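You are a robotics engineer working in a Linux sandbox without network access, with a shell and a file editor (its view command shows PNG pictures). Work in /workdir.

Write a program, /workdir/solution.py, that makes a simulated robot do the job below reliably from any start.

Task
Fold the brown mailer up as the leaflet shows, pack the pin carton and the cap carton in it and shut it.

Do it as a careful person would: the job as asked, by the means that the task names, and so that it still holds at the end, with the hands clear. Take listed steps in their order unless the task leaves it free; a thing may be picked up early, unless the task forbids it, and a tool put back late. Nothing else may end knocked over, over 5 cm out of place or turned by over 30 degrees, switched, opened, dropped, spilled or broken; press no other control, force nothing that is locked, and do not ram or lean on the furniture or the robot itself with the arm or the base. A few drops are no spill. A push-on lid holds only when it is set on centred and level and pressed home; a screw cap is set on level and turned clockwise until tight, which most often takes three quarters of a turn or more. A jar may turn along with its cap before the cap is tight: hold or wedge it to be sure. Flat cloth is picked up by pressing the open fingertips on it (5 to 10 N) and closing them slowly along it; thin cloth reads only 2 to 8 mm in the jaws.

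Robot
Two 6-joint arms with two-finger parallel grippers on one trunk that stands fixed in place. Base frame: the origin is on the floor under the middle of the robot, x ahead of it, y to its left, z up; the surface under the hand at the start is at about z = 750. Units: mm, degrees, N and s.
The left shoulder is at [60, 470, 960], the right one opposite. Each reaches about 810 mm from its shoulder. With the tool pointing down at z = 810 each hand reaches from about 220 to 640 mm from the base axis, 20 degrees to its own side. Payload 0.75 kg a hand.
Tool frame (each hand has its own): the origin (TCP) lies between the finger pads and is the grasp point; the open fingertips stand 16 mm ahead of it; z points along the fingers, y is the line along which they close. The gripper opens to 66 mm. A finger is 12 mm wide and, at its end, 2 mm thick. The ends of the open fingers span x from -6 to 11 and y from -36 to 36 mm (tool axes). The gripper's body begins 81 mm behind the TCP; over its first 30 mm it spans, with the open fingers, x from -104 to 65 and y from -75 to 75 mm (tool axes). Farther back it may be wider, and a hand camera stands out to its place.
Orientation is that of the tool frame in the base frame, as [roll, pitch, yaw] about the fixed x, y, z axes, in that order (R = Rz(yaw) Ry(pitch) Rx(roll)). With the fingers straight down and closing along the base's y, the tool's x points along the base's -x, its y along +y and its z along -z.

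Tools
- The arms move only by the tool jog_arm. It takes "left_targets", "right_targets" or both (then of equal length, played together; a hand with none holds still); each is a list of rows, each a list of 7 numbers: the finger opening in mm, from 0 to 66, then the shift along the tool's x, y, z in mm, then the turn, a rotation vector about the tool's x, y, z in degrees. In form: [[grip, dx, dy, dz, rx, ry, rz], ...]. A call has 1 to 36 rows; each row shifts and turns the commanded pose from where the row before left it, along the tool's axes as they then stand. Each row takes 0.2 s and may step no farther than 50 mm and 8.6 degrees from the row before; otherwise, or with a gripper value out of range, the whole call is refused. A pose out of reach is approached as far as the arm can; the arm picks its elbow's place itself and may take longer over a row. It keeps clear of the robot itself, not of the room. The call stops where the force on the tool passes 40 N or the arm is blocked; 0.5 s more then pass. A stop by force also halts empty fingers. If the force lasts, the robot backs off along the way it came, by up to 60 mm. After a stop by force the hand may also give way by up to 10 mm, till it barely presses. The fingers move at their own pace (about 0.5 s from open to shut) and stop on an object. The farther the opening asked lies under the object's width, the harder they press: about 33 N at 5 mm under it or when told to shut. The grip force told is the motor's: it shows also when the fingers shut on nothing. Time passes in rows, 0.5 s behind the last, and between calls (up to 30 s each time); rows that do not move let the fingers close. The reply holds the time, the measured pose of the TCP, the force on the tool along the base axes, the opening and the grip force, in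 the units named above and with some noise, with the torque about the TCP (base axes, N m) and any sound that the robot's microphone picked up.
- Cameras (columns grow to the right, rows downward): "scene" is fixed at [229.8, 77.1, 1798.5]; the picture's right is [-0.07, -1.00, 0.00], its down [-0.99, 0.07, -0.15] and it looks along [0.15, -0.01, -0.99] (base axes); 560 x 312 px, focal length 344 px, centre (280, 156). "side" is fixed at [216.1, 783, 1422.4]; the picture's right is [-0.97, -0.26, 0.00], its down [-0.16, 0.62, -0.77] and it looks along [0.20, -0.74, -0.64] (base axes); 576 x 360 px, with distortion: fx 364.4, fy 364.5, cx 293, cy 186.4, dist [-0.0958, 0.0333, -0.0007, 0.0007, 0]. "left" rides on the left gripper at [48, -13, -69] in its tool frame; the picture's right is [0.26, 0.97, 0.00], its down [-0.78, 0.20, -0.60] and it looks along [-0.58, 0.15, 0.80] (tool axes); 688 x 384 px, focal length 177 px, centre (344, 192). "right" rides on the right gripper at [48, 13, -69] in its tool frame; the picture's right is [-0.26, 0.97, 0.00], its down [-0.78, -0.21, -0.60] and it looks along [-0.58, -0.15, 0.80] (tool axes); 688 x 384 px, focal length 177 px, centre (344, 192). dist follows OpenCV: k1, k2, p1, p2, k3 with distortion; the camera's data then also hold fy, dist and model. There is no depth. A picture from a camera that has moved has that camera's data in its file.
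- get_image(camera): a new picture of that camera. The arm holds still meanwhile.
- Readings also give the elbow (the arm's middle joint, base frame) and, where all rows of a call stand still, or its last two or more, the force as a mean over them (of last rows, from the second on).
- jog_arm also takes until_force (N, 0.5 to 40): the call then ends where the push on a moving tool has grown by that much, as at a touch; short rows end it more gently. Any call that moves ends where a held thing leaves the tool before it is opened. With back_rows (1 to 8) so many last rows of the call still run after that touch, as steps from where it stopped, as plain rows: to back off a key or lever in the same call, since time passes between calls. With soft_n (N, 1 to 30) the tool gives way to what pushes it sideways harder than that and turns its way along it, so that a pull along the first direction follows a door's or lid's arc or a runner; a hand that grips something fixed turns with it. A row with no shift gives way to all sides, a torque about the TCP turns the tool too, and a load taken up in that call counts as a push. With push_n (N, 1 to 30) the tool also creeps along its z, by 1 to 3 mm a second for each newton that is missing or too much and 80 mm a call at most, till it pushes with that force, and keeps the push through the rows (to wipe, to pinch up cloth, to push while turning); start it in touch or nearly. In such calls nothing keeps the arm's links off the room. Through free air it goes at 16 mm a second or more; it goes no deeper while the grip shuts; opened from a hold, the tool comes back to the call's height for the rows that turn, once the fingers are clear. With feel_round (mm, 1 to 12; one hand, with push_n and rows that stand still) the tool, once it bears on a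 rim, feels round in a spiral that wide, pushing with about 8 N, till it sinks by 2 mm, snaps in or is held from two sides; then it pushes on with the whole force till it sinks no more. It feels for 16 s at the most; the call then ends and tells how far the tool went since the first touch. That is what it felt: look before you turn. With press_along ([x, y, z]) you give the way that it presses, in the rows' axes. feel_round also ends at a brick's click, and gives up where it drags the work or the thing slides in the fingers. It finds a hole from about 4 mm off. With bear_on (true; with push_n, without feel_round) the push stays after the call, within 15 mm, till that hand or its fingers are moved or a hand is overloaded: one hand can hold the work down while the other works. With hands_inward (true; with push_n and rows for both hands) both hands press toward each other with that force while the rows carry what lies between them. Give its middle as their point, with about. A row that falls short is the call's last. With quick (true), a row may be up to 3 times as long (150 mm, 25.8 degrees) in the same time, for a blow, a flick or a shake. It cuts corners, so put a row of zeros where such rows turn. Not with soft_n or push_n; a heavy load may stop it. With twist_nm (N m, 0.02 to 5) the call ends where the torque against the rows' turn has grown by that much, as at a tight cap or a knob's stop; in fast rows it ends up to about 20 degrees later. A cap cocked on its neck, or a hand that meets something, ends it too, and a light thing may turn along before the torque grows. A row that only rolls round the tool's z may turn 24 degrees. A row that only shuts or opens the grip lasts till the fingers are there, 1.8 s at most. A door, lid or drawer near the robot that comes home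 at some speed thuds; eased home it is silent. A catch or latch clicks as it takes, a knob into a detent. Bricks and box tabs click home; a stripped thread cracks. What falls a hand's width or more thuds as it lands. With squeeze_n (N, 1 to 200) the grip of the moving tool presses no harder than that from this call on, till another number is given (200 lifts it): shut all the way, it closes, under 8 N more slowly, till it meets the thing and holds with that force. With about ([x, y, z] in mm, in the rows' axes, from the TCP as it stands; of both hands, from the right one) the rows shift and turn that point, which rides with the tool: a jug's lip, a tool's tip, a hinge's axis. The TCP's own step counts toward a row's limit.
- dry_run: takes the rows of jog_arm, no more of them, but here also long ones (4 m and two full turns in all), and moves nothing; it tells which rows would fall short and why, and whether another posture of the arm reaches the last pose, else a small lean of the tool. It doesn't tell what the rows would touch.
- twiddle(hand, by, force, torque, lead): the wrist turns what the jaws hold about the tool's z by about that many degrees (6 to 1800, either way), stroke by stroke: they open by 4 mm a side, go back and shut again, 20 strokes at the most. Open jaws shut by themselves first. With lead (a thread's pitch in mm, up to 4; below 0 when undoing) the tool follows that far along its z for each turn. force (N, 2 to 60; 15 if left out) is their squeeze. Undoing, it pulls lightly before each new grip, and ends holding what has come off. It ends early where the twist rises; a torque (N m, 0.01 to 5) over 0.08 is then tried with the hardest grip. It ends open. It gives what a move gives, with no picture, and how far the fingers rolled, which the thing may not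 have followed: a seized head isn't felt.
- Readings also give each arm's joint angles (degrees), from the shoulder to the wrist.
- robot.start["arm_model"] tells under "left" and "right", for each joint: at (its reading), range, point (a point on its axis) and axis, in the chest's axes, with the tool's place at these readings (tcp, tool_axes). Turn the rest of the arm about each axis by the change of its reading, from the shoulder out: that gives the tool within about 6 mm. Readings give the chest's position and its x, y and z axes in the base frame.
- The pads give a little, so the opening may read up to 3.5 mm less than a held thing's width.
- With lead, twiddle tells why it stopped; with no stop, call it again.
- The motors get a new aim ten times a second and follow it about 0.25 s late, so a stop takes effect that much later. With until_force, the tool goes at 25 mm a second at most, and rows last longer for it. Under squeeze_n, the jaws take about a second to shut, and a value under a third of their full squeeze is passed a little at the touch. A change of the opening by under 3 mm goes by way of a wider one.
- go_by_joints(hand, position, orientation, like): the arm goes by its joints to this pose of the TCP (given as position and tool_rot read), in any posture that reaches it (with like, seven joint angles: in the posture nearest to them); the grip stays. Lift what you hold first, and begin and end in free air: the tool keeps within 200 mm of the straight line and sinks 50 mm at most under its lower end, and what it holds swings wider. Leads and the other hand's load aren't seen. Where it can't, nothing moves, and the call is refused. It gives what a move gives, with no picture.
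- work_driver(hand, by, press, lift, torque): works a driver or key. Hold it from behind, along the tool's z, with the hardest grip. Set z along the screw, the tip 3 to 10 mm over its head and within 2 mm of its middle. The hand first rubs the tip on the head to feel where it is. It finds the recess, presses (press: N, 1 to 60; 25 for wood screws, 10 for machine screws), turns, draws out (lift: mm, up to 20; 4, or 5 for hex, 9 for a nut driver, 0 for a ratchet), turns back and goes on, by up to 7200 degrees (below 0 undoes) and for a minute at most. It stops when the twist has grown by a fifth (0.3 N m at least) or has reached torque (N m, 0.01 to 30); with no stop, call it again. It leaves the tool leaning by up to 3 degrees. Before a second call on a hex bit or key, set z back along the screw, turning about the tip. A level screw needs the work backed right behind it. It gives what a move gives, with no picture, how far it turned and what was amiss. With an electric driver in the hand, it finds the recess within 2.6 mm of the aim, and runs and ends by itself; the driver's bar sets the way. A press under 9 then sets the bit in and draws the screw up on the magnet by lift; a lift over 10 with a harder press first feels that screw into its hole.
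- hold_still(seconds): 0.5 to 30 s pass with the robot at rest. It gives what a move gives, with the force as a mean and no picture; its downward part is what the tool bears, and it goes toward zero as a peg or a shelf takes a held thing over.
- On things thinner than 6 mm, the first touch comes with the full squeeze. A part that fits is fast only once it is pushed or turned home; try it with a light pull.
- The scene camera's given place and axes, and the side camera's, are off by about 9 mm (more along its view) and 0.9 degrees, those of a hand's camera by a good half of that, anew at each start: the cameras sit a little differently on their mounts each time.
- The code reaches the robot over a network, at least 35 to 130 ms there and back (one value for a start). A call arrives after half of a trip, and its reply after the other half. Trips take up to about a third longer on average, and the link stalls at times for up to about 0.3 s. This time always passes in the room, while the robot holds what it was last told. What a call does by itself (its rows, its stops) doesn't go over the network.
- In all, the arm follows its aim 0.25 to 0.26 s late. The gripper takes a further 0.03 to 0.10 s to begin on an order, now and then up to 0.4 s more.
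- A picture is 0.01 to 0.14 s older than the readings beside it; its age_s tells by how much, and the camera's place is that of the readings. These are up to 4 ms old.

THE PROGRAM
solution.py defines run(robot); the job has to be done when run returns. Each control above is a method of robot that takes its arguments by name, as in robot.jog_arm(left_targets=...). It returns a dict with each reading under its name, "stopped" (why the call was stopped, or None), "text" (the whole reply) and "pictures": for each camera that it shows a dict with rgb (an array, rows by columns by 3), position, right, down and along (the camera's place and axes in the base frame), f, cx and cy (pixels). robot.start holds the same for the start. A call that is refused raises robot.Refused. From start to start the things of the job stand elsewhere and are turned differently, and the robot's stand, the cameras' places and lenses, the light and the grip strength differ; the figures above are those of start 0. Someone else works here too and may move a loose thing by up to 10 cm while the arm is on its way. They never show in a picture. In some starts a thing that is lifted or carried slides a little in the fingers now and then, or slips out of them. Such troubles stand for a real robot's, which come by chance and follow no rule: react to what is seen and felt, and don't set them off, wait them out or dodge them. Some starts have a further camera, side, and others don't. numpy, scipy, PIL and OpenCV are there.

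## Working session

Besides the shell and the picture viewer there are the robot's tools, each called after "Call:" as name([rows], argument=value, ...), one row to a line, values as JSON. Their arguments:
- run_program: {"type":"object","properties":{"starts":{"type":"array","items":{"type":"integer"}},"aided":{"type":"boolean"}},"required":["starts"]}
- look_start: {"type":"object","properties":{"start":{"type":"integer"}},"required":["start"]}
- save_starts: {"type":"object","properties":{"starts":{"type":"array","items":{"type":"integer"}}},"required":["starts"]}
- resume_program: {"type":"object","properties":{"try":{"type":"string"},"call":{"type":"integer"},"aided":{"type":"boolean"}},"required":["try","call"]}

Start 0 reads:
t: 0.0
left_position: [417.1, 274.2, 1016.2]
left_tool_rot: [179.4, -1.1, 179.9]
left_ft_force: [-0.3, -0.5, 0.2]
left_torque: [0.0, -0.01, 0.0]
left_grip_width: 65.9
left_gripper_force: 0.0
left_joint angles: [28.7, 10.5, 0.0, 84.9, 0.0, 85.9, 28.6]
left_elbow: [158.5, 416.0, 1243.4]
right_position: [274.9, -87.4, 1078.1]
right_tool_rot: [-178.9, -0.6, -179.7]
right_ft_force: [0.7, -0.4, -0.5]
right_torque: [-0.02, 0.0, 0.01]
right_grip_width: 66.0
right_gripper_force: 0.0
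right_joint angles: [60.7, 17.6, 0.0, 62.8, 0.0, 100.9, 60.3]
right_elbow: [131.6, -338.2, 1227.7]
chest position: [0.0, 0.0, 960.0]
chest axes: [[1.0, 0.0, 0.0], [0.0, 1.0, 0.0], [0.0, 0.0, 1.0]]
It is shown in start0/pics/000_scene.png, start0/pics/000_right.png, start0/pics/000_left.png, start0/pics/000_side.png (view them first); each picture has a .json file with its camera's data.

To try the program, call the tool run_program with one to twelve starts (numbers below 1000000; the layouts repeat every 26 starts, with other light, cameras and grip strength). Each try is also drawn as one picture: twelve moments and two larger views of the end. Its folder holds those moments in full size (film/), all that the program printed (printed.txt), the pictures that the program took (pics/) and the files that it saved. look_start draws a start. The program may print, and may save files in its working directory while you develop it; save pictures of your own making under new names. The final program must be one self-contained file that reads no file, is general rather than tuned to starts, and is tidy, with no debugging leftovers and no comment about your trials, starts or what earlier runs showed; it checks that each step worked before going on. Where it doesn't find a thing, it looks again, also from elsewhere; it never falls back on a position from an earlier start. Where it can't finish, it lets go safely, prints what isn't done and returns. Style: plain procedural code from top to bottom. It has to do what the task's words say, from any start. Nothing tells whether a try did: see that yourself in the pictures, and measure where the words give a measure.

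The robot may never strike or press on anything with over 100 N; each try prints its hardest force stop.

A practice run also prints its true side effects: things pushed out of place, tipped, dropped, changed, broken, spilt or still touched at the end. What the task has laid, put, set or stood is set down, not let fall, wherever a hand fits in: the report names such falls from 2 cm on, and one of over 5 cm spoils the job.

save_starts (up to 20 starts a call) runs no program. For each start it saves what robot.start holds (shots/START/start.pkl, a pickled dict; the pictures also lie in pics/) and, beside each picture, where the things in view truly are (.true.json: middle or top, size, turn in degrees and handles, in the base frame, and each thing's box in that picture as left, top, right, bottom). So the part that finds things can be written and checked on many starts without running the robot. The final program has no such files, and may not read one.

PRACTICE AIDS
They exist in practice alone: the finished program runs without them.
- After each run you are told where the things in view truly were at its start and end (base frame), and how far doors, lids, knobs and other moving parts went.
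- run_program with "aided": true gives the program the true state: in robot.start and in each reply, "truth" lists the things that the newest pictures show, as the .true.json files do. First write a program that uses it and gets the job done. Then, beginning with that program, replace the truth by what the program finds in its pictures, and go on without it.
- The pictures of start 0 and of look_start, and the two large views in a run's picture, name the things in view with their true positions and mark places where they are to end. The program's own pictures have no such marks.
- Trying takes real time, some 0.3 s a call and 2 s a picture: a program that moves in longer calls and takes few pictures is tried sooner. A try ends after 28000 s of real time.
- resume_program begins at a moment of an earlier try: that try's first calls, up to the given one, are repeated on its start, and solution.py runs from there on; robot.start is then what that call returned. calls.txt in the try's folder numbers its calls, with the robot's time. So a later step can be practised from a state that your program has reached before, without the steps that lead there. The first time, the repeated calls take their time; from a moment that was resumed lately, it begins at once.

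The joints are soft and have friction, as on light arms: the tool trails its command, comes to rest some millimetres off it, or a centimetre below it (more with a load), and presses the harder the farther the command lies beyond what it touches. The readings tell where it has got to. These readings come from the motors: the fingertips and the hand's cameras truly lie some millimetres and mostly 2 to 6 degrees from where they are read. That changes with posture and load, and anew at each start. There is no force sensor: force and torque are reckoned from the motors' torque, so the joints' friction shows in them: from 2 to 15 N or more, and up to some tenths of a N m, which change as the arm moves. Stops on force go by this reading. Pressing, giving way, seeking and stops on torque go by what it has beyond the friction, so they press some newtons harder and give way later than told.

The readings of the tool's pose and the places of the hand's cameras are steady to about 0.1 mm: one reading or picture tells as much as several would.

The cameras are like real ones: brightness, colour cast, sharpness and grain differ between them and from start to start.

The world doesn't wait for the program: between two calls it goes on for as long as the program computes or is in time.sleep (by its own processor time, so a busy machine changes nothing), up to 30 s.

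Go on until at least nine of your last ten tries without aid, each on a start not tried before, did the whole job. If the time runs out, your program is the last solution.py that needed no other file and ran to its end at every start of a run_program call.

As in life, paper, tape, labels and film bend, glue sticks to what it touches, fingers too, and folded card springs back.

```bash
cd /workdir; ls -laR . | head -50; nproc; free -g; python3 --version; pip list 2>/dev/null
```

```text
.:
total 16
drwxr-xr-x  4 agent agent 4096 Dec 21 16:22 .
drwxr-xr-x 22 root  root  4096 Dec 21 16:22 ..
drwxr-xr-x  2 agent agent 4096 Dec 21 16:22 pics
drwxr-xr-x  3 agent agent 4096 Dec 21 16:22 start0

./pics:
total 8
drwxr-xr-x 2 agent agent 4096 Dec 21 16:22 .
drwxr-xr-x 4 agent agent 4096 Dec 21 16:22 ..

./start0:
total 12
drwxr-xr-x 3 agent agent 4096 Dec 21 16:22 .
drwxr-xr-x 4 agent agent 4096 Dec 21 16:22 ..
drwxr-xr-x 2 agent agent 4096 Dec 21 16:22 pics

./start0/pics:
total 1204
drwxr-xr-x 2 agent agent   4096 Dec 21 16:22 .
drwxr-xr-x 3 agent agent   4096 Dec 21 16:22 ..
-rw-r--r-- 1 agent agent    194 Jan  1  1970 000_left.json
-rw-r--r-- 1 agent agent 331071 Jan  1  1970 000_left.png
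-rw-r--r-- 1 agent agent    197 Jan  1  1970 000_right.json
-rw-r--r-- 1 agent agent 334785 Jan  1  1970 000_right.png
-rw-r--r-- 1 agent agent    195 Jan  1  1970 000_scene.json
-rw-r--r-- 1 agent agent 258260 Jan  1  1970 000_scene.png
-rw-r--r-- 1 agent agent    273 Jan  1  1970 000_side.json
-rw-r--r-- 1 agent agent 278380 Jan  1  1970 000_side.png
2
               total        used        free      shared  buff/cache   available
Mem:               3           0           3           0           0           3
Swap:              0           0           0
Python 3.13.15
```

View /workdir/start0/pics/000_scene.png

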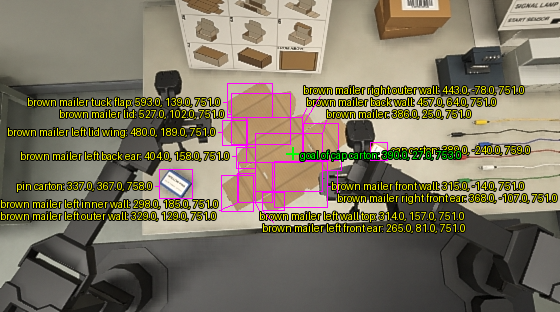

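View /workdir/start0/pics/000_right.png

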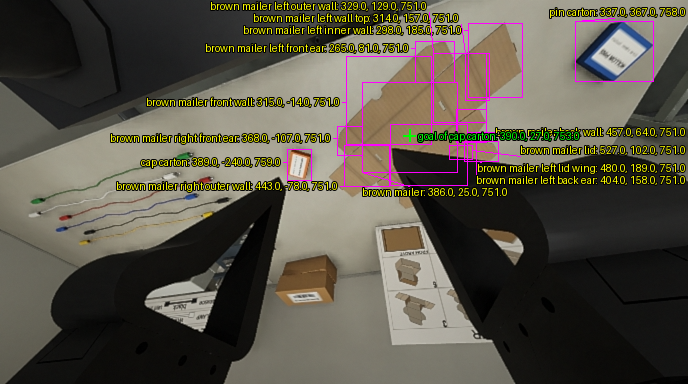

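View /workdir/start0/pics/000_left.png

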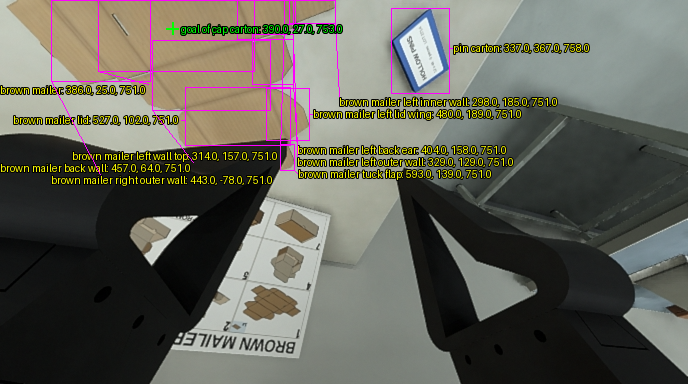

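View /workdir/start0/pics/000_side.png

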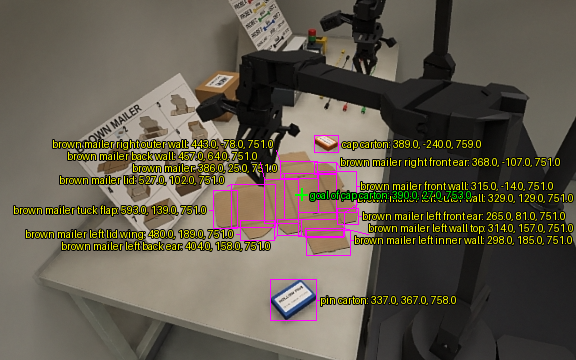

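Call:
save_starts(starts=[0,1,2,3,4,5,6,7,8,9,10,11,12])

```text
shots/0: start.pkl, pics/000_scene.true.json, pics/000_right.true.json, pics/000_left.true.json, pics/000_side.true.json
shots/1: start.pkl, pics/000_scene.true.json, pics/000_right.true.json, pics/000_left.true.json, pics/000_side.true.json
shots/2: start.pkl, pics/000_scene.true.json, pics/000_right.true.json, pics/000_left.true.json, pics/000_side.true.json
shots/3: start.pkl, pics/000_scene.true.json, pics/000_right.true.json, pics/000_left.true.json, pics/000_side.true.json
shots/4: start.pkl, pics/000_scene.true.json, pics/000_right.true.json, pics/000_left.true.json, pics/000_side.true.json
shots/5: start.pkl, pics/000_scene.true.json, pics/000_right.true.json, pics/000_left.true.json, pics/000_side.true.json
shots/6: start.pkl, pics/000_scene.true.json, pics/000_right.true.json, pics/000_left.true.json, pics/000_side.true.json
shots/7: start.pkl, pics/000_scene.true.json, pics/000_right.true.json, pics/000_left.true.json, pics/000_side.true.json
shots/8: start.pkl, pics/000_scene.true.json, pics/000_right.true.json, pics/000_left.true.json, pics/000_side.true.json
shots/9: start.pkl, pics/000_scene.true.json, pics/000_right.true.json, pics/000_left.true.json, pics/000_side.true.json
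shots/10: start.pkl, pics/000_scene.true.json, pics/000_right.true.json, pics/000_left.true.json, pics/000_side.true.json
shots/11: start.pkl, pics/000_scene.true.json, pics/000_right.true.json, pics/000_left.true.json, pics/000_side.true.json
shots/12: start.pkl, pics/000_scene.true.json, pics/000_right.true.json, pics/000_left.true.json, pics/000_side.true.json
```

```bash
cd /workdir; cat start0/pics/*.json; python3 -c "
import numpy, scipy, cv2, PIL; print(numpy.__version__, scipy.__version__, cv2.__version__, PIL.__version__)
"; python3 -c "import mujoco" ; python3 -c "import matplotlib"; which gcc g++
```

```text
{"position": [371.9, 260.9, 1085.3], "right": [-0.2541, 0.967, 0.0157], "down": [0.789, 0.1979, 0.5817], "along": [0.5595, 0.1603, -0.8132], "f": 177.0, "cx": 344.0, "cy": 192.0, "age_s": 0.025}{"position": [228.1, -73.8, 1147.2], "right": [0.2505, 0.9678, -0.022], "down": [0.7844, -0.1896, 0.5906], "along": [0.5675, -0.1653, -0.8067], "f": 177.0, "cx": 344.0, "cy": 192.0, "age_s": 0.015}{"position": [229.8, 77.1, 1798.5], "right": [-0.0693, -0.9976, 0.0], "down": [-0.9866, 0.0685, -0.1484], "along": [0.148, -0.0103, -0.9889], "f": 344.0, "cx": 280.0, "cy": 156.0, "age_s": 0.062}{"position": [216.1, 783.0, 1422.4], "right": [-0.9665, -0.2567, 0.0], "down": [-0.1637, 0.6166, -0.77], "along": [0.1976, -0.7442, -0.638], "f": 364.4, "cx": 293.0, "cy": 186.4, "fy": 364.5, "dist": [-0.0958, 0.0333, -0.0007, 0.0007, 0], "model": "radial", "age_s": 0.109}2.3.5 1.16.1 4.12.0 12.3.0Traceback (most recent call last):
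  File "<string>", line 1, in <module>
    import matplotlib
ModuleNotFoundError: No module named 'matplotlib'
which: no gcc in (/usr/local/sbin:/usr/local/bin:/usr/sbin:/usr/bin:/sbin:/bin)
which: no g++ in (/usr/local/sbin:/usr/local/bin:/usr/sbin:/usr/bin:/sbin:/bin)
```

```bash
cd /workdir; ls shots/0 shots/0/pics; cat shots/0/pics/000_scene.true.json; python3 -c "
import pickle
d=pickle.load(open('shots/0/start.pkl','rb'))
for k,v in d.items():
    if k=='pictures':
        for c,p in v.items(): print(c,{a:(b.shape if a=='rgb' else b) for a,b in p.items()})
    else: print(k,repr(v))
"
```

```text
shots/0:
pics
start.pkl

shots/0/pics:
000_left.json
000_left.png
000_left.true.json
000_right.json
000_right.png
000_right.true.json
000_scene.json
000_scene.png
000_scene.true.json
000_side.json
000_side.png
000_side.true.json
{"time_s": 0.0, "things": [{"name": "brown mailer", "centre": [386.0, 25.0, 751.0], "size": [176.0, 103.0, 3.0], "yaw": -61.0, "tilt": 0, "foot_top_z": [750.0, 753.0], "box": [255, 133, 322, 191]}, {"name": "pin carton", "centre": [337.0, 367.0, 758.0], "size": [80.0, 54.0, 17.0], "yaw": -127.0, "tilt": 0, "foot_top_z": [750.0, 767.0], "box": [159, 169, 192, 198]}, {"name": "brown mailer inside", "top": [390.0, 27.0, 753.0], "size": [132.0, 76.0], "yaw": -61.0}, {"name": "cap carton", "centre": [389.0, -240.0, 759.0], "size": [66.0, 46.0, 18.0], "yaw": -34.0, "tilt": 0, "foot_top_z": [750.0, 768.0], "box": [370, 142, 387, 160]}, {"name": "brown mailer left lid wing", "centre": [480.0, 189.0, 751.0], "handles": [[479.0, 212.0, 751.0]], "moves": "turns", "axis": [0.88, 0.48, 0.0], "pivot": [488.0, 169.0, 751.0], "now": 0.0, "shut_open": [90.0, 0.0], "box": [222, 120, 247, 145]}, {"name": "brown mailer left back ear", "centre": [404.0, 158.0, 751.0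], "handles": [[393.0, 171.0, 751.0]], "moves": "turns", "axis": [0.88, 0.48, 0.0], "pivot": [417.0, 139.0, 751.0], "now": 0.0, "shut_open": [90.0, 0.0], "box": [236, 147, 255, 168]}, {"name": "brown mailer left inner wall", "centre": [298.0, 185.0, 751.0], "handles": [[288.0, 204.0, 751.0]], "moves": "turns", "axis": [0.88, 0.48, 0.0], "pivot": [312.0, 160.0, 751.0], "now": -0.0, "shut_open": [90.0, 0.0], "box": [221, 175, 253, 211]}, {"name": "brown mailer left wall top", "centre": [314.0, 157.0, 751.0], "moves": "turns", "axis": [0.88, 0.48, 0.0], "pivot": [315.0, 154.0, 751.0], "now": -0.0, "shut_open": [90.0, 0.0], "box": [237, 173, 255, 202]}, {"name": "brown mailer left outer wall", "centre": [329.0, 129.0, 751.0], "moves": "turns", "axis": [0.88, 0.48, 0.0], "pivot": [344.0, 102.0, 751.0], "now": -0.0, "shut_open": [90.0, 0.0], "box": [238, 162, 272, 202]}, {"name": "brown mailer lid", "centre": [527.0, 102.0, 751.0], "moves": "turns", "axis": [0.48, -0.88, 0.0], "pivot": [483.0, 78.0, 751.0], "now": -0.0, "shut_open": [90.0, 0.0], "box": [231, 93, 290, 144]}, {"name": "brown mailer front wall", "centre": [315.0, -14.0, 751.0], "moves": "turns", "axis": [-0.48, 0.88, 0.0], "pivot": [341.0, 0.0, 751.0], "now": 0.0, "shut_open": [90.0, 0.0], "box": [274, 161, 327, 207]}, {"name": "brown mailer back wall", "centre": [457.0, 64.0, 751.0], "moves": "turns", "axis": [0.48, -0.88, 0.0], "pivot": [431.0, 50.0, 751.0], "now": -0.0, "shut_open": [90.0, 0.0], "box": [246, 117, 302, 162]}, {"name": "brown mailer right front ear", "centre": [368.0, -107.0, 751.0], "handles": [[380.0, -120.0, 751.0]], "moves": "turns", "axis": [-0.88, -0.48, 0.0], "pivot": [355.0, -89.0, 751.0], "now": -0.0, "shut_open": [90.0, 0.0], "box": [322, 154, 341, 170]}, {"name": "brown mailer tuck flap",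 "centre": [593.0, 139.0, 751.0], "handles": [[609.0, 148.0, 751.0]], "moves": "turns", "axis": [0.48, -0.88, 0.0], "pivot": [570.0, 126.0, 751.0], "now": -0.0, "shut_open": [90.0, 0.0], "box": [227, 83, 272, 117]}, {"name": "brown mailer left front ear", "centre": [265.0, 81.0, 751.0], "handles": [[260.0, 98.0, 751.0]], "moves": "turns", "axis": [0.88, 0.48, 0.0], "pivot": [274.0, 60.0, 751.0], "now": -0.0, "shut_open": [90.0, 0.0], "box": [262, 192, 284, 210]}, {"name": "brown mailer right outer wall", "centre": [443.0, -78.0, 751.0], "moves": "turns", "axis": [-0.88, -0.48, 0.0], "pivot": [429.0, -52.0, 751.0], "now": -0.0, "shut_open": [90.0, 0.0], "box": [303, 123, 338, 160]}]}stopped None
text 't: 0.0\nleft_position: [417.1, 274.2, 1016.2]\nleft_tool_rot: [179.4, -1.1, 179.9]\nleft_ft_force: [-0.3, -0.5, 0.2]\nleft_torque: [0.0, -0.01, 0.0]\nleft_grip_width: 65.9\nleft_gripper_force: 0.0\nleft_joint angles: [28.7, 10.5, 0.0, 84.9, 0.0, 85.9, 28.6]\nleft_elbow: [158.5, 416.0, 1243.4]\nright_position: [274.9, -87.4, 1078.1]\nright_tool_rot: [-178.9, -0.6, -179.7]\nright_ft_force: [0.7, -0.4, -0.5]\nright_torque: [-0.02, 0.0, 0.01]\nright_grip_width: 66.0\nright_gripper_force: 0.0\nright_joint angles: [60.7, 17.6, 0.0, 62.8, 0.0, 100.9, 60.3]\nright_elbow: [131.6, -338.2, 1227.7]\nchest position: [0.0, 0.0, 960.0]\nchest axes: [[1.0, 0.0, 0.0], [0.0, 1.0, 0.0], [0.0, 0.0, 1.0]]'
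t 0.0
left_position [417.1, 274.2, 1016.2]
left_tool_rot [179.4, -1.1, 179.9]
left_ft_force [-0.3, -0.5, 0.2]
left_torque [0.0, -0.01, 0.0]
left_grip_width 65.9
left_gripper_force 0.0
left_joint angles [28.7, 10.5, 0.0, 84.9, 0.0, 85.9, 28.6]
left_elbow [158.5, 416.0, 1243.4]
right_position [274.9, -87.4, 1078.1]
right_tool_rot [-178.9, -0.6, -179.7]
right_ft_force [0.7, -0.4, -0.5]
right_torque [-0.02, 0.0, 0.01]
right_grip_width 66.0
right_gripper_force 0.0
right_joint angles [60.7, 17.6, 0.0, 62.8, 0.0, 100.9, 60.3]
right_elbow [131.6, -338.2, 1227.7]
chest position [0.0, 0.0, 960.0]
chest axes [[1.0, 0.0, 0.0], [0.0, 1.0, 0.0], [0.0, 0.0, 1.0]]
scene {'position': array([ 229.8,   77.1, 1798.5]), 'right': array([-0.0693, -0.9976,  0.    ]), 'down': array([-0.9866,  0.0685, -0.1484]), 'along': array([ 0.148 , -0.0103, -0.9889]), 'f': 344.0, 'cx': 280.0, 'cy': 156.0, 'age_s': 0.062, 'rgb': (312, 560, 3)}
right {'position': array([ 228.1,  -73.8, 1147.2]), 'right': array([ 0.2505,  0.9678, -0.022 ]), 'down': array([ 0.7844, -0.1896,  0.5906]), 'along': array([ 0.5675, -0.1653, -0.8067]), 'f': 177.0, 'cx': 344.0, 'cy': 192.0, 'age_s': 0.015, 'rgb': (384, 688, 3)}
left {'position': array([ 371.9,  260.9, 1085.3]), 'right': array([-0.2541,  0.967 ,  0.0157]), 'down': array([0.789 , 0.1979, 0.5817]), 'along': array([ 0.5595,  0.1603, -0.8132]), 'f': 177.0, 'cx': 344.0, 'cy': 192.0, 'age_s': 0.025, 'rgb': (384, 688, 3)}
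side {'position': array([ 216.1,  783. , 1422.4]), 'right': array([-0.9665, -0.2567,  0.    ]), 'down': array([-0.1637,  0.6166, -0.77  ]), 'along': array([ 0.1976, -0.7442, -0.638 ]), 'f': 364.4, 'cx': 293.0, 'cy': 186.4, 'fy': 364.5, 'dist': array([-0.0958,  0.0333, -0.0007,  0.0007,  0.    ]), 'model': 'radial', 'age_s': 0.109, 'rgb': (360, 576, 3)}
arm_model {'left': {'at': [28.73, 10.5, 0.0, 84.9, 0.02, 85.93, 28.55], 'range': [[-175.0, 175.0], [-104.0, 70.0], [0.0, 0.0], [2.0, 178.0], [-175.0, 175.0], [-105.0, 126.0], [-175.0, 175.0]], 'point': [[60.0, 470.0, -48.0], [60.0, 470.0, 0.0], [60.0, 470.0, 0.0], [159.3, 415.6, 284.1], [333.9, 319.9, 265.3], [421.2, 272.0, 255.9], [419.0, 273.2, 151.2]], 'axis': [[0.0, 0.0, -1.0], [0.4806, 0.8769, 0.0], [0.0, 0.0, 0.0], [0.4806, 0.8769, 0.0], [-0.873, 0.4785, 0.0942], [0.4806, 0.8769, -0.0003], [0.0206, -0.0109, 0.9997]], 'slides': [False, False, False, False, False, False, False], 'tcp': [417.2, 274.2, 56.2], 'tool_axes': [[-0.9998, 0.0021, 0.0198], [0.0023, 0.9999, 0.0109], [-0.0198, 0.0109, -0.9997]]}, 'right': {'at': [60.66, 17.6, 0.0, 62.81, 0.04, 100.85, 60.34], 'range': [[-175.0, 175.0], [-104.0, 70.0], [0.0, 0.0], [2.0, 178.0], [-175.0, 175.0], [-105.0, 126.0], [-175.0, 175.0]], 'point': [[60.0, -470.0, -48.1], [60.0, -470.0, 0.0], [60.0, -470.0, 0.0], [132.3, -341.4, 267.9], [228.9, -169.5, 301.2], [277.2, -83.5, 317.9], [276.0, -85.5, 213.2]], 'axis': [[0.0, 0.0, 1.0], [-0.8718, 0.4899, 0.0], [0.0, 0.0, 0.0], [-0.8718, 0.4899, 0.0], [0.4831, 0.8596, 0.1665], [-0.8718, 0.4898, 0.0007], [-0.0115, -0.0189, -0.9998]], 'slides': [False, False, False, False, False, False, False], 'tcp': [275.0, -87.3, 118.2], 'tool_axes': [[-0.9999, -0.0049, 0.0108], [-0.0051, 0.9998, -0.0189], [-0.0107, -0.0189, -0.9998]]}}
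```

Call:
save_starts(starts=[13,14,15,16,17,18,19,20,21,22,23,24,25])

```text
shots/13: start.pkl, pics/000_scene.true.json, pics/000_right.true.json, pics/000_left.true.json, pics/000_side.true.json
shots/14: start.pkl, pics/000_scene.true.json, pics/000_right.true.json, pics/000_left.true.json, pics/000_side.true.json
shots/15: start.pkl, pics/000_scene.true.json, pics/000_right.true.json, pics/000_left.true.json, pics/000_side.true.json
shots/16: start.pkl, pics/000_scene.true.json, pics/000_right.true.json, pics/000_left.true.json, pics/000_side.true.json
shots/17: start.pkl, pics/000_scene.true.json, pics/000_right.true.json, pics/000_left.true.json, pics/000_side.true.json
shots/18: start.pkl, pics/000_scene.true.json, pics/000_right.true.json, pics/000_left.true.json, pics/000_side.true.json
shots/19: start.pkl, pics/000_scene.true.json, pics/000_right.true.json, pics/000_left.true.json, pics/000_side.true.json
shots/20: start.pkl, pics/000_scene.true.json, pics/000_right.true.json, pics/000_left.true.json, pics/000_side.true.json
shots/21: start.pkl, pics/000_scene.true.json, pics/000_right.true.json, pics/000_left.true.json, pics/000_side.true.json
shots/22: start.pkl, pics/000_scene.true.json, pics/000_right.true.json, pics/000_left.true.json, pics/000_side.true.json
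shots/23: start.pkl, pics/000_scene.true.json, pics/000_right.true.json, pics/000_left.true.json, pics/000_side.true.json
shots/24: start.pkl, pics/000_scene.true.json, pics/000_right.true.json, pics/000_left.true.json, pics/000_side.true.json
shots/25: start.pkl, pics/000_scene.true.json, pics/000_right.true.json, pics/000_left.true.json, pics/000_side.true.json
```

```bash
cd /workdir; mkdir -p tools view; cat > tools/mont.py <<'E'
import pickle, numpy as np, cv2, sys
def load(i): return pickle.load(open(f'/workdir/shots/{i}/start.pkl','rb'))
if __name__=='__main__':
    for part,(a,b) in enumerate([(0,9),(9,18),(18,26)]):
        ims=[]
        for i in range(a,b):
            d=load(i); im=d['pictures']['scene']['rgb'][:,:,::-1].copy()
            cv2.putText(im,str(i),(5,20),0,0.7,(0,255,255),2); ims.append(im)
        h=max(x.shape[0] for x in ims); w=max(x.shape[1] for x in ims)
        M=np.zeros((h*3,w*3,3),np.uint8)
        for k,x in enumerate(ims): M[k//3*h:k//3*h+x.shape[0],k%3*w:k%3*w+x.shape[1]]=x
        cv2.imwrite(f'/workdir/view/scenes{part}.png',M)
E
python3 tools/mont.py
python3 - <<'E'
import json,pickle,numpy as np
for i in range(26):
    T={}
    d=pickle.load(open(f'/workdir/shots/{i}/start.pkl','rb'))
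    for c in d['pictures']:
        for t in json.load(open(f'/workdir/shots/{i}/pics/000_{c}.true.json'))['things']: T[t['name']]=t
    print(i,list(d['pictures']),len(T))
    for n in ['brown mailer','brown mailer inside','pin carton','cap carton']:
        t=T.get(n); print('    ',n,t and (t.get('centre',t.get('top')),t['size'],t['yaw']))
    print('    L',d['left_position'],'R',d['right_position'],d['pictures']['scene']['position'],d['pictures']['scene']['f'],d['pictures']['left']['f'],d['chest position'])
E
```

```text
0 ['scene', 'right', 'left', 'side'] 16
     brown mailer ([386.0, 25.0, 751.0], [176.0, 103.0, 3.0], -61.0)
     brown mailer inside ([390.0, 27.0, 753.0], [132.0, 76.0], -61.0)
     pin carton ([337.0, 367.0, 758.0], [80.0, 54.0, 17.0], -127.0)
     cap carton ([389.0, -240.0, 759.0], [66.0, 46.0, 18.0], -34.0)
    L [417.1, 274.2, 1016.2] R [274.9, -87.4, 1078.1] [ 229.8   77.1 1798.5] 344.0 177.0 [0.0, 0.0, 960.0]
1 ['scene', 'right', 'left', 'side'] 16
     brown mailer ([306.0, 10.0, 751.0], [176.0, 103.0, 3.0], -125.0)
     brown mailer inside ([309.0, 8.0, 753.0], [132.0, 76.0], -125.0)
     pin carton ([358.0, 284.0, 758.0], [80.0, 54.0, 17.0], 51.0)
     cap carton ([309.0, -301.0, 759.0], [66.0, 46.0, 18.0], -175.0)
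    L [271.4, 100.1, 1059.4] R [387.6, -151.2, 952.9] [ -93.9 -133.6 2080.8] 428.6 177.0 [0.0, 0.0, 959.9]
2 ['scene', 'right', 'left', 'side'] 16
     brown mailer ([390.0, 0.0, 751.0], [176.0, 103.0, 3.0], -114.0)
     brown mailer inside ([394.0, -2.0, 753.0], [132.0, 76.0], -114.0)
     pin carton ([494.0, 417.0, 758.0], [80.0, 54.0, 17.0], 158.0)
     cap carton ([373.0, -272.0, 759.0], [66.0, 46.0, 18.0], 87.0)
    L [359.8, 213.1, 1037.9] R [278.7, -73.3, 954.7] [ 113.8 -102.4 1752.4] 279.6 177.0 [-0.1, -0.1, 960.1]
3 ['scene', 'right', 'left', 'side'] 16
     brown mailer ([359.0, -51.0, 751.0], [176.0, 103.0, 3.0], -94.0)
     brown mailer inside ([363.0, -51.0, 753.0], [132.0, 76.0], -94.0)
     pin carton ([306.0, 294.0, 758.0], [80.0, 54.0, 17.0], 57.0)
     cap carton ([465.0, -283.0, 759.0], [66.0, 46.0, 18.0], 7.0)
    L [340.0, 94.4, 1034.2] R [363.7, -206.0, 1038.8] [ 154.1  -44.8 1749.7] 341.1 177.0 [0.1, 0.1, 960.1]
4 ['scene', 'right', 'left', 'side'] 16
     brown mailer ([307.0, 38.0, 751.0], [176.0, 103.0, 3.0], -110.0)
     brown mailer inside ([311.0, 37.0, 753.0], [132.0, 76.0], -110.0)
     pin carton ([419.0, 330.0, 758.0], [80.0, 54.0, 17.0], -1.0)
     cap carton ([497.0, -163.0, 759.0], [66.0, 46.0, 18.0], 172.0)
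    L [354.9, 221.4, 1064.1] R [343.0, -78.0, 1009.3] [ 144.8  -62.8 2062. ] 428.6 177.0 [0.0, 0.1, 960.0]
5 ['scene', 'right', 'left', 'side'] 16
     brown mailer ([347.0, 13.0, 751.0], [176.0, 103.0, 3.0], -97.0)
     brown mailer inside ([351.0, 13.0, 753.0], [132.0, 76.0], -97.0)
     pin carton ([307.0, 330.0, 758.0], [80.0, 54.0, 17.0], -135.0)
     cap carton ([402.0, -326.0, 759.0], [66.0, 46.0, 18.0], 80.0)
    L [327.0, 134.5, 1024.5] R [370.8, -190.3, 1014.8] [  37.9 -121.1 1758. ] 334.1 177.0 [-0.1, 0.0, 960.2]
6 ['scene', 'right', 'left', 'side'] 16
     brown mailer ([309.0, -25.0, 751.0], [176.0, 103.0, 3.0], -103.0)
     brown mailer inside ([313.0, -26.0, 753.0], [132.0, 76.0], -103.0)
     pin carton ([427.0, 301.0, 758.0], [80.0, 54.0, 17.0], -121.0)
     cap carton ([285.0, -317.0, 759.0], [66.0, 46.0, 18.0], 104.0)
    L [378.1, 175.5, 995.5] R [329.6, -125.6, 1025.8] [5.5500e+01 1.2000e+00 1.7526e+03] 315.7 177.0 [0.1, -0.1, 959.9]
7 ['scene', 'right', 'left', 'side'] 16
     brown mailer ([321.0, -55.0, 751.0], [176.0, 103.0, 3.0], -124.0)
     brown mailer inside ([324.0, -57.0, 753.0], [132.0, 76.0], -124.0)
     pin carton ([410.0, 285.0, 758.0], [80.0, 54.0, 17.0], 26.0)
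     cap carton ([319.0, -334.0, 759.0], [66.0, 46.0, 18.0], -172.0)
    L [275.1, 90.3, 1069.9] R [391.9, -223.1, 1004.8] [  13.   -82.6 2121. ] 428.6 177.0 [-0.1, -0.1, 960.0]
8 ['scene', 'right', 'left', 'side'] 16
     brown mailer ([395.0, -1.0, 751.0], [176.0, 103.0, 3.0], -89.0)
     brown mailer inside ([399.0, 0.0, 753.0], [132.0, 76.0], -89.0)
     pin carton ([552.0, 268.0, 758.0], [80.0, 54.0, 17.0], 50.0)
     cap carton ([401.0, -291.0, 759.0], [66.0, 46.0, 18.0], 64.0)
    L [327.5, 713.0, 984.1] R [331.5, -120.8, 1023.2] [ 286.5  382.8 1878.6] 377.6 177.0 [-0.1, 0.0, 960.0]
9 ['scene', 'right', 'left', 'side'] 16
     brown mailer ([355.0, -44.0, 751.0], [176.0, 103.0, 3.0], -77.0)
     brown mailer inside ([359.0, -43.0, 753.0], [132.0, 76.0], -77.0)
     pin carton ([342.0, 241.0, 758.0], [80.0, 54.0, 17.0], -112.0)
     cap carton ([569.0, -387.0, 759.0], [66.0, 46.0, 18.0], 65.0)
    L [335.2, 113.0, 1037.0] R [317.9, -154.8, 1060.4] [  67.3  -87.6 1785.1] 390.8 177.0 [0.1, 0.1, 960.0]
10 ['scene', 'right', 'left', 'side'] 16
     brown mailer ([361.0, 147.0, 751.0], [176.0, 103.0, 3.0], -116.0)
     brown mailer inside ([365.0, 146.0, 753.0], [132.0, 76.0], -116.0)
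     pin carton ([364.0, 397.0, 758.0], [80.0, 54.0, 17.0], 87.0)
     cap carton ([528.0, -188.0, 759.0], [66.0, 46.0, 18.0], -79.0)
    L [329.2, 344.3, 1080.0] R [388.9, -620.8, 1003.4] [  31.2 -196.9 1900.4] 378.7 177.0 [-0.0, 0.0, 959.9]
11 ['scene', 'right', 'left', 'side'] 16
     brown mailer ([300.0, -83.0, 751.0], [176.0, 103.0, 3.0], -66.0)
     brown mailer inside ([303.0, -82.0, 753.0], [132.0, 76.0], -66.0)
     pin carton ([385.0, 143.0, 758.0], [80.0, 54.0, 17.0], -122.0)
     cap carton ([295.0, -326.0, 759.0], [66.0, 46.0, 18.0], 116.0)
    L [344.5, 76.8, 1008.8] R [407.7, -275.3, 995.1] [  55.7   10.5 1697.4] 322.1 177.0 [-0.1, 0.0, 960.2]
12 ['scene', 'right', 'left', 'side'] 16
     brown mailer ([326.0, -7.0, 751.0], [176.0, 103.0, 3.0], -70.0)
     brown mailer inside ([330.0, -5.0, 753.0], [132.0, 76.0], -70.0)
     pin carton ([315.0, 318.0, 758.0], [80.0, 54.0, 17.0], 84.0)
     cap carton ([348.0, -275.0, 759.0], [66.0, 46.0, 18.0], 25.0)
    L [314.7, 162.1, 1054.5] R [383.1, -163.0, 954.1] [ -95.1  -54.9 2083.8] 428.6 177.0 [0.0, 0.0, 959.9]
13 ['scene', 'right', 'left', 'side'] 16
     brown mailer ([347.0, -62.0, 751.0], [176.0, 103.0, 3.0], -83.0)
     brown mailer inside ([351.0, -61.0, 753.0], [132.0, 76.0], -83.0)
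     pin carton ([370.0, 231.0, 758.0], [80.0, 54.0, 17.0], 174.0)
     cap carton ([527.0, -260.0, 759.0], [66.0, 46.0, 18.0], -106.0)
    L [283.1, 60.0, 1077.0] R [258.7, -129.0, 1082.4] [ 448.6  -96.3 1751.1] 328.7 177.0 [0.0, 0.3, 960.0]
14 ['scene', 'right', 'left', 'side'] 16
     brown mailer ([397.0, -9.0, 751.0], [176.0, 103.0, 3.0], -119.0)
     brown mailer inside ([400.0, -11.0, 753.0], [132.0, 76.0], -119.0)
     pin carton ([347.0, 316.0, 758.0], [80.0, 54.0, 17.0], 53.0)
     cap carton ([417.0, -237.0, 759.0], [66.0, 46.0, 18.0], -90.0)
    L [316.0, 160.0, 1056.8] R [370.5, -191.6, 1009.0] [ 143.3   -6.1 1742.8] 337.7 177.0 [-0.1, -0.0, 960.1]
15 ['scene', 'right', 'left', 'side'] 16
     brown mailer ([317.0, 61.0, 751.0], [176.0, 103.0, 3.0], -84.0)
     brown mailer inside ([321.0, 61.0, 753.0], [132.0, 76.0], -84.0)
     pin carton ([315.0, 365.0, 758.0], [80.0, 54.0, 17.0], -115.0)
     cap carton ([522.0, -155.0, 759.0], [66.0, 46.0, 18.0], 100.0)
    L [357.1, 217.7, 1050.1] R [372.0, -653.8, 1009.0] [ -12.4 -245.7 1883. ] 374.0 177.0 [0.1, 0.0, 960.0]
16 ['scene', 'right', 'left', 'side'] 16
     brown mailer ([351.0, 62.0, 751.0], [176.0, 103.0, 3.0], -75.0)
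     brown mailer inside ([355.0, 63.0, 753.0], [132.0, 76.0], -75.0)
     pin carton ([439.0, 362.0, 758.0], [80.0, 54.0, 17.0], 80.0)
     cap carton ([479.0, -260.0, 759.0], [66.0, 46.0, 18.0], 124.0)
    L [355.8, 219.4, 1036.9] R [341.0, -88.1, 983.8] [ 161.6  -83.8 1718.1] 340.3 177.0 [-0.0, 0.0, 959.8]
17 ['scene', 'right', 'left', 'side'] 16
     brown mailer ([386.0, 21.0, 751.0], [176.0, 103.0, 3.0], -124.0)
     brown mailer inside ([390.0, 19.0, 753.0], [132.0, 76.0], -124.0)
     pin carton ([605.0, 187.0, 758.0], [80.0, 54.0, 17.0], -85.0)
     cap carton ([337.0, -223.0, 759.0], [66.0, 46.0, 18.0], -166.0)
    L [385.1, 160.4, 954.0] R [329.9, -125.6, 1029.3] [ 284.6    7.5 1770.6] 332.7 177.0 [-0.1, 0.1, 960.1]
18 ['scene', 'right', 'left', 'side'] 16
     brown mailer ([378.0, 11.0, 751.0], [176.0, 103.0, 3.0], -61.0)
     brown mailer inside ([381.0, 13.0, 753.0], [132.0, 76.0], -61.0)
     pin carton ([554.0, 363.0, 758.0], [80.0, 54.0, 17.0], 123.0)
     cap carton ([473.0, -344.0, 759.0], [66.0, 46.0, 18.0], 52.0)
    L [375.8, 182.3, 1001.3] R [335.3, -108.5, 984.6] [ 280.9   18.2 1785.1] 338.4 177.0 [-0.0, 0.2, 960.0]
19 ['scene', 'right', 'left', 'side'] 16
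     brown mailer ([360.0, 138.0, 751.0], [176.0, 103.0, 3.0], -97.0)
     brown mailer inside ([364.0, 137.0, 753.0], [132.0, 76.0], -97.0)
     pin carton ([527.0, 322.0, 758.0], [80.0, 54.0, 17.0], 124.0)
     cap carton ([332.0, -237.0, 759.0], [66.0, 46.0, 18.0], -78.0)
    L [419.2, 280.8, 983.4] R [281.1, -63.3, 1036.1] [ 278.7  102.7 1769.7] 291.3 177.0 [-0.1, 0.1, 960.0]
20 ['scene', 'right', 'left', 'side'] 16
     brown mailer ([373.0, -95.0, 751.0], [176.0, 103.0, 3.0], -100.0)
     brown mailer inside ([377.0, -96.0, 753.0], [132.0, 76.0], -100.0)
     pin carton ([306.0, 253.0, 758.0], [80.0, 54.0, 17.0], -84.0)
     cap carton ([452.0, -442.0, 759.0], [66.0, 46.0, 18.0], 51.0)
    L [286.4, 40.1, 1043.0] R [420.4, -354.3, 1024.2] [  24.5 -258.9 2176. ] 428.6 177.0 [-0.0, -0.0, 960.0]
21 ['scene', 'right', 'left', 'side'] 16
     brown mailer ([406.0, -31.0, 751.0], [176.0, 103.0, 3.0], -115.0)
     brown mailer inside ([410.0, -33.0, 753.0], [132.0, 76.0], -115.0)
     pin carton ([399.0, 241.0, 758.0], [80.0, 54.0, 17.0], 170.0)
     cap carton ([419.0, -391.0, 759.0], [66.0, 46.0, 18.0], -177.0)
    L [333.7, 117.3, 1024.4] R [319.8, -149.9, 1014.8] [ 360.3  -34.8 1822.5] 236.2 177.0 [0.3, 0.0, 960.0]
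22 ['scene', 'right', 'left', 'side'] 16
     brown mailer ([370.0, -129.0, 751.0], [176.0, 103.0, 3.0], -109.0)
     brown mailer inside ([374.0, -130.0, 753.0], [132.0, 76.0], -109.0)
     pin carton ([535.0, 178.0, 758.0], [80.0, 54.0, 17.0], 156.0)
     cap carton ([441.0, -466.0, 759.0], [66.0, 46.0, 18.0], -136.0)
    L [287.9, 17.3, 1040.7] R [413.9, -392.6, 1004.4] [ 276.8 -136.9 1760.5] 281.3 177.0 [-0.1, -0.1, 959.9]
23 ['scene', 'right', 'left', 'side'] 16
     brown mailer ([371.0, 30.0, 751.0], [176.0, 103.0, 3.0], -86.0)
     brown mailer inside ([375.0, 30.0, 753.0], [132.0, 76.0], -86.0)
     pin carton ([373.0, 336.0, 758.0], [80.0, 54.0, 17.0], -93.0)
     cap carton ([301.0, -339.0, 759.0], [66.0, 46.0, 18.0], -10.0)
    L [318.4, 154.8, 1045.9] R [323.1, -143.7, 1015.1] [  61.8   79.4 1765.4] 345.2 177.0 [-0.0, -0.0, 960.1]
24 ['scene', 'right', 'left', 'side'] 16
     brown mailer ([346.0, 37.0, 751.0], [176.0, 103.0, 3.0], -116.0)
     brown mailer inside ([349.0, 35.0, 753.0], [132.0, 76.0], -116.0)
     pin carton ([424.0, 312.0, 758.0], [80.0, 54.0, 17.0], -14.0)
     cap carton ([383.0, -277.0, 759.0], [66.0, 46.0, 18.0], -119.0)
    L [352.7, 224.6, 1077.9] R [327.1, -132.0, 1019.1] [ -57.4   14.  2060.8] 428.6 177.0 [-0.0, 0.0, 960.1]
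25 ['scene', 'right', 'left', 'side'] 16
     brown mailer ([347.0, -86.0, 751.0], [176.0, 103.0, 3.0], -56.0)
     brown mailer inside ([351.0, -84.0, 753.0], [132.0, 76.0], -56.0)
     pin carton ([380.0, 179.0, 758.0], [80.0, 54.0, 17.0], 20.0)
     cap carton ([339.0, -471.0, 759.0], [66.0, 46.0, 18.0], 53.0)
    L [351.8, 5.3, 951.0] R [364.1, -345.8, 1077.3] [  70.4 -152.3 1777.9] 397.8 177.0 [0.0, 0.1, 960.1]
```

View /workdir/view/scenes0.png

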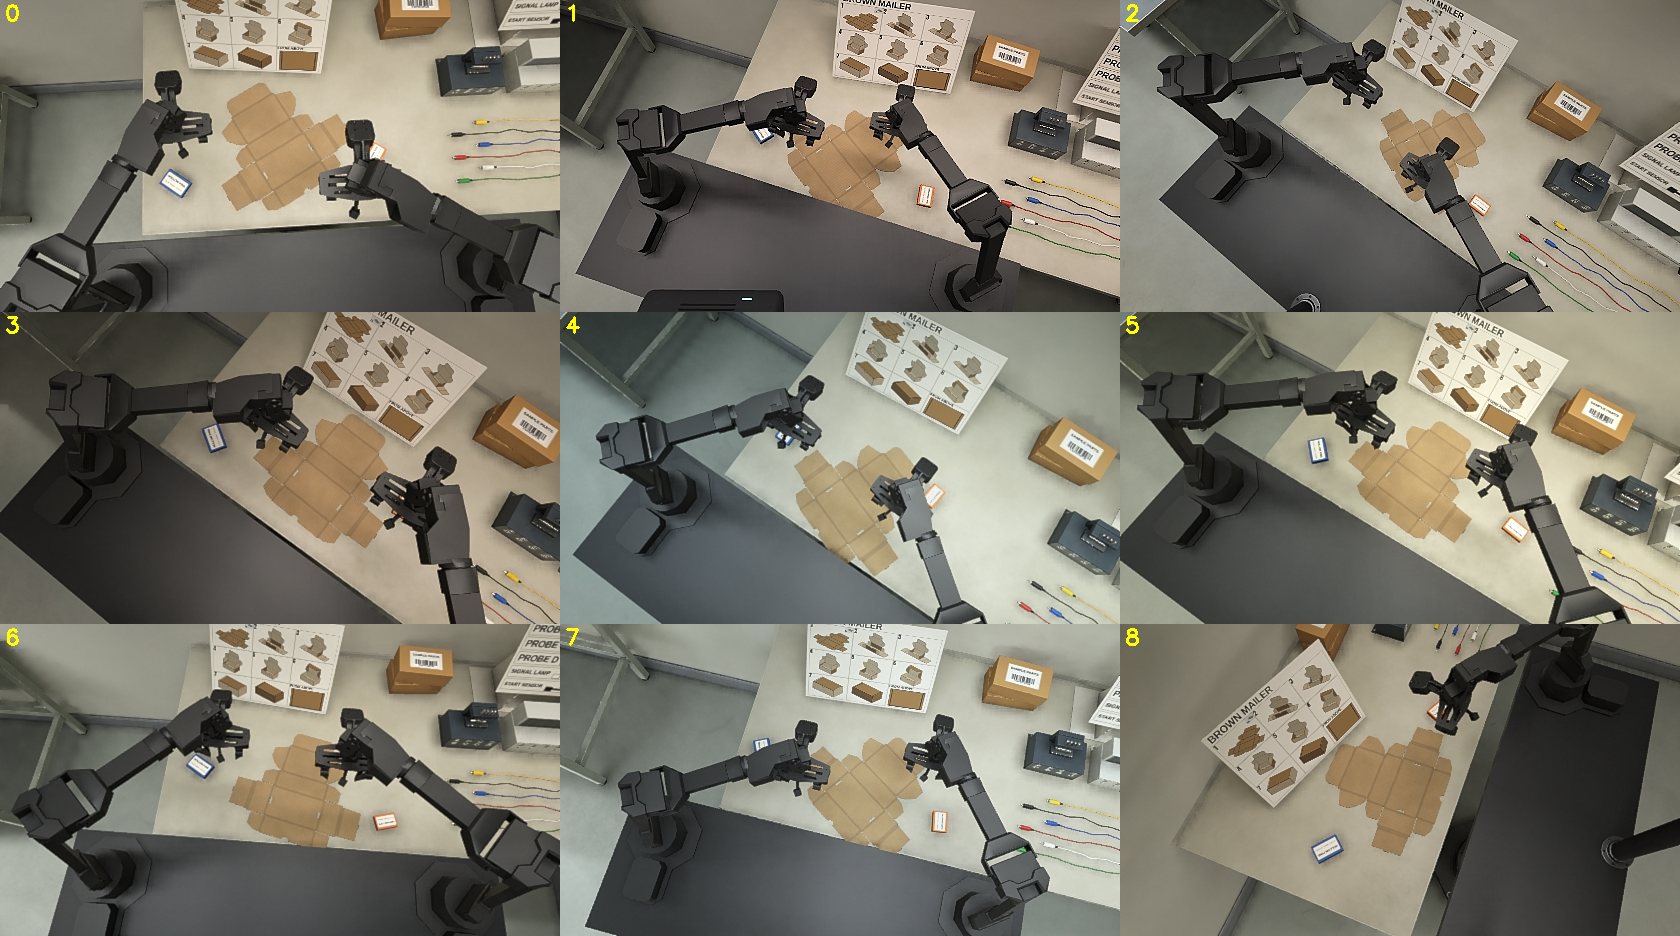

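View /workdir/view/scenes1.png

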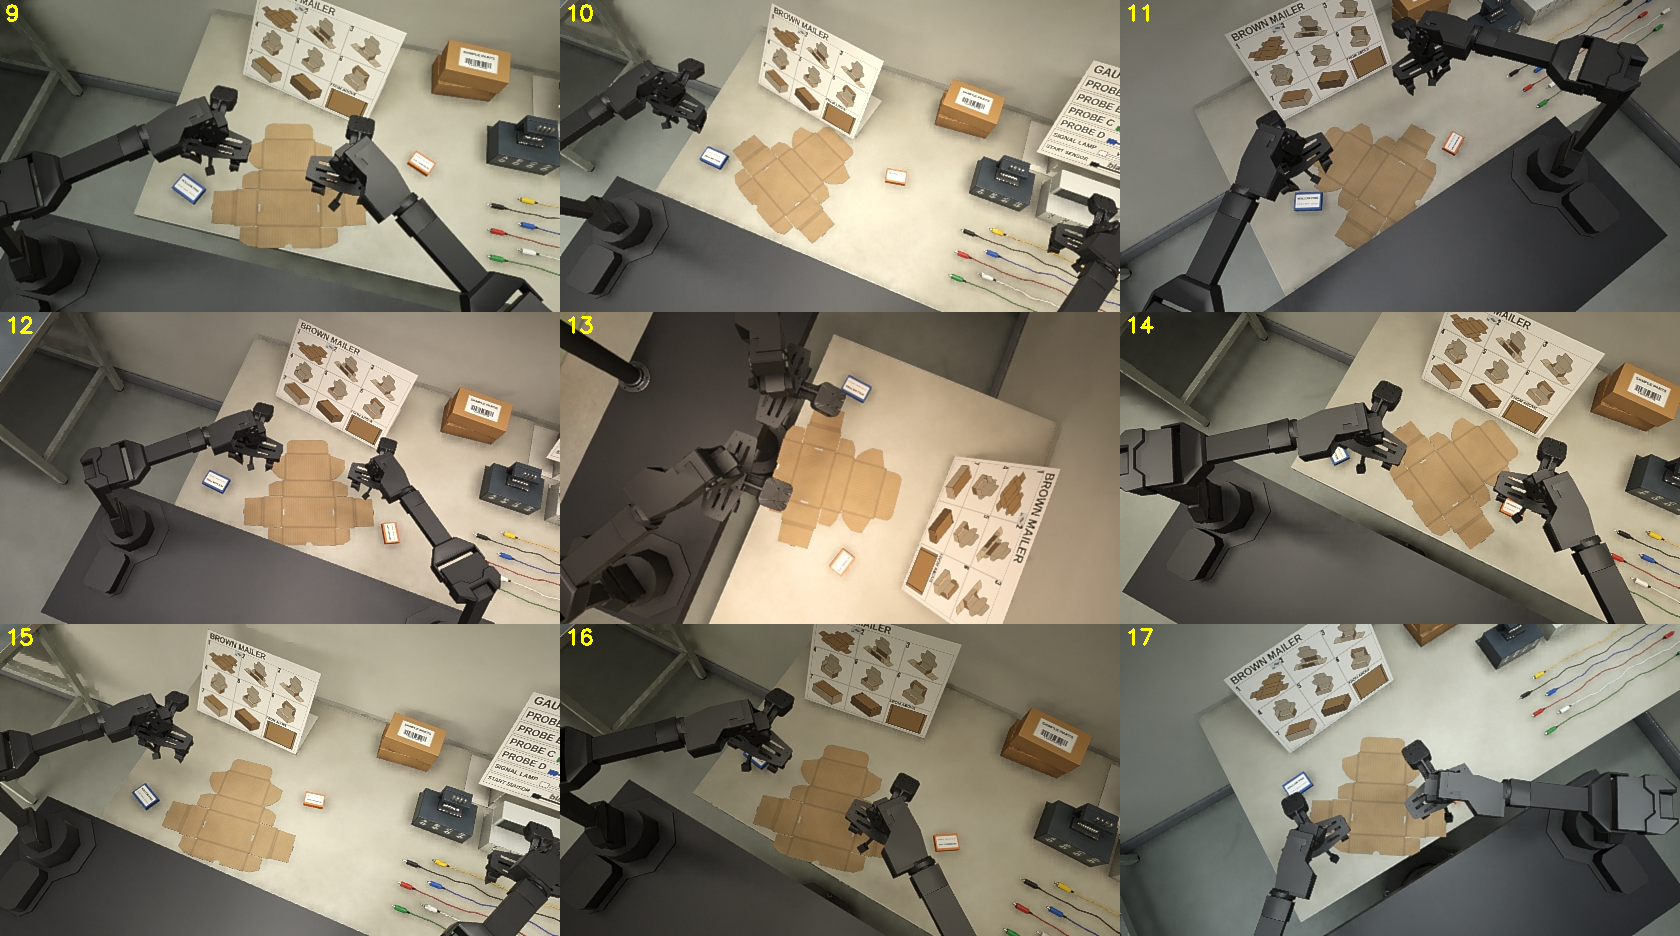

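View /workdir/view/scenes2.png

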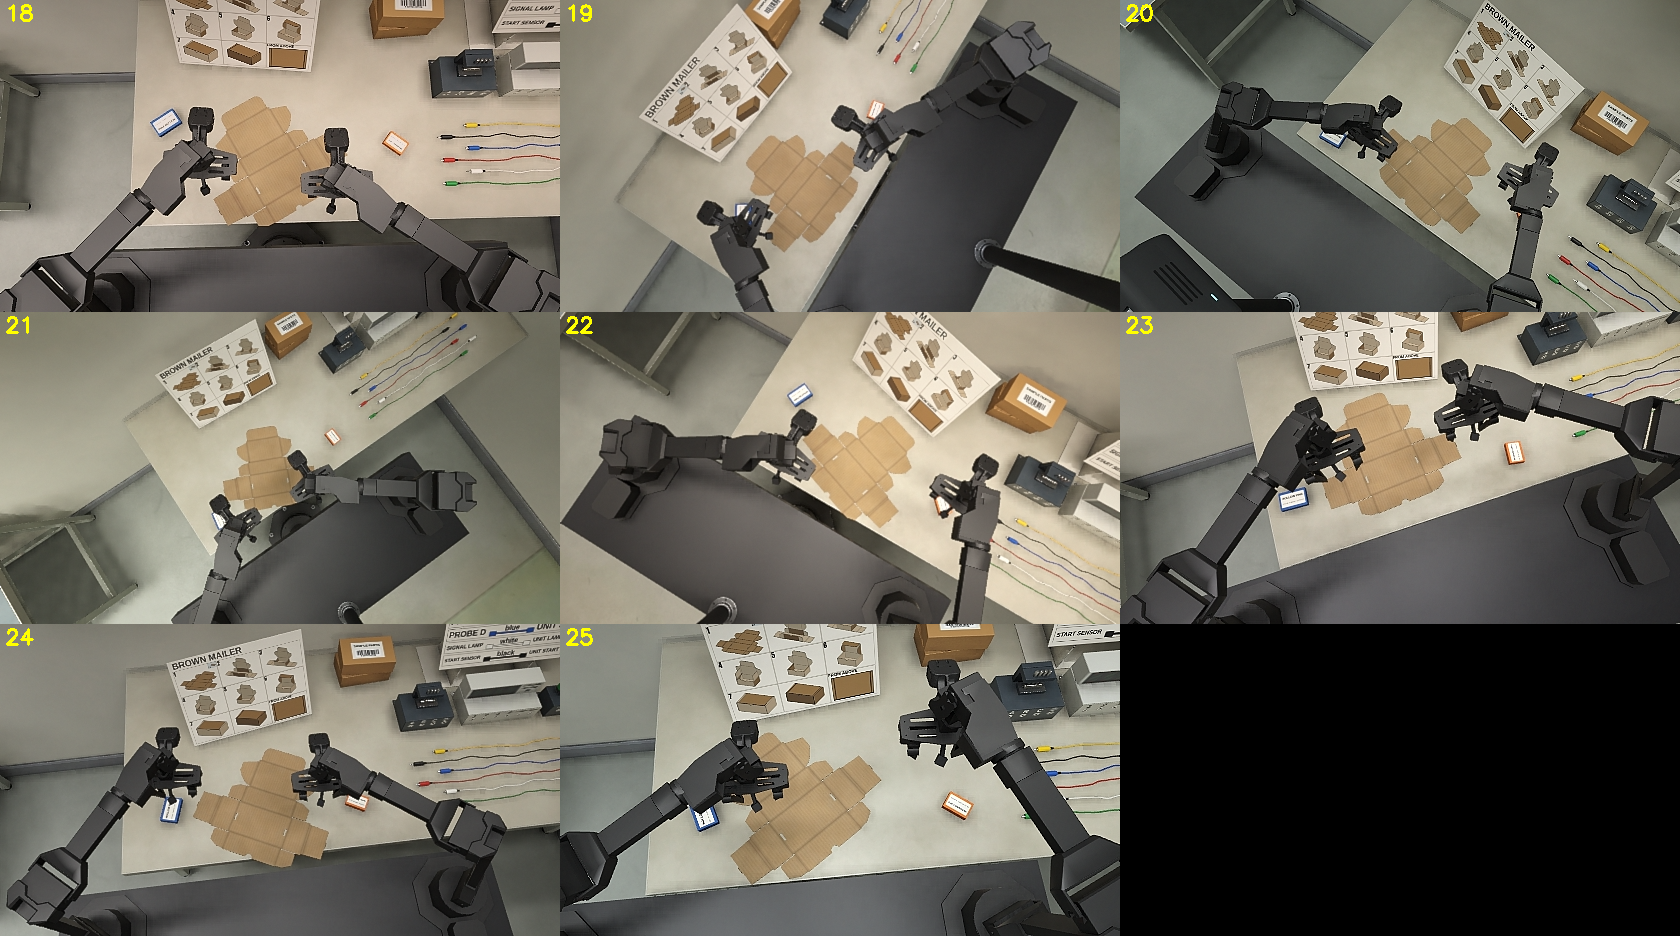

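```bash
cd /workdir; python3 - <<'E'
import sys; sys.path.insert(0,'tools')
from mont import *
ims=[]
for i in range(12):
    d=load(i); im=d['pictures']['side']['rgb'][:,:,::-1].copy()
    cv2.putText(im,str(i),(5,20),0,0.7,(0,255,255),2); ims.append(im)
h=max(x.shape[0] for x in ims); w=max(x.shape[1] for x in ims)
M=np.zeros((h*4,w*3,3),np.uint8)
for k,x in enumerate(ims): M[k//3*h:k//3*h+x.shape[0],k%3*w:k%3*w+x.shape[1]]=x
cv2.imwrite('view/sides.png',M)
E
```

```text
(no output)
```

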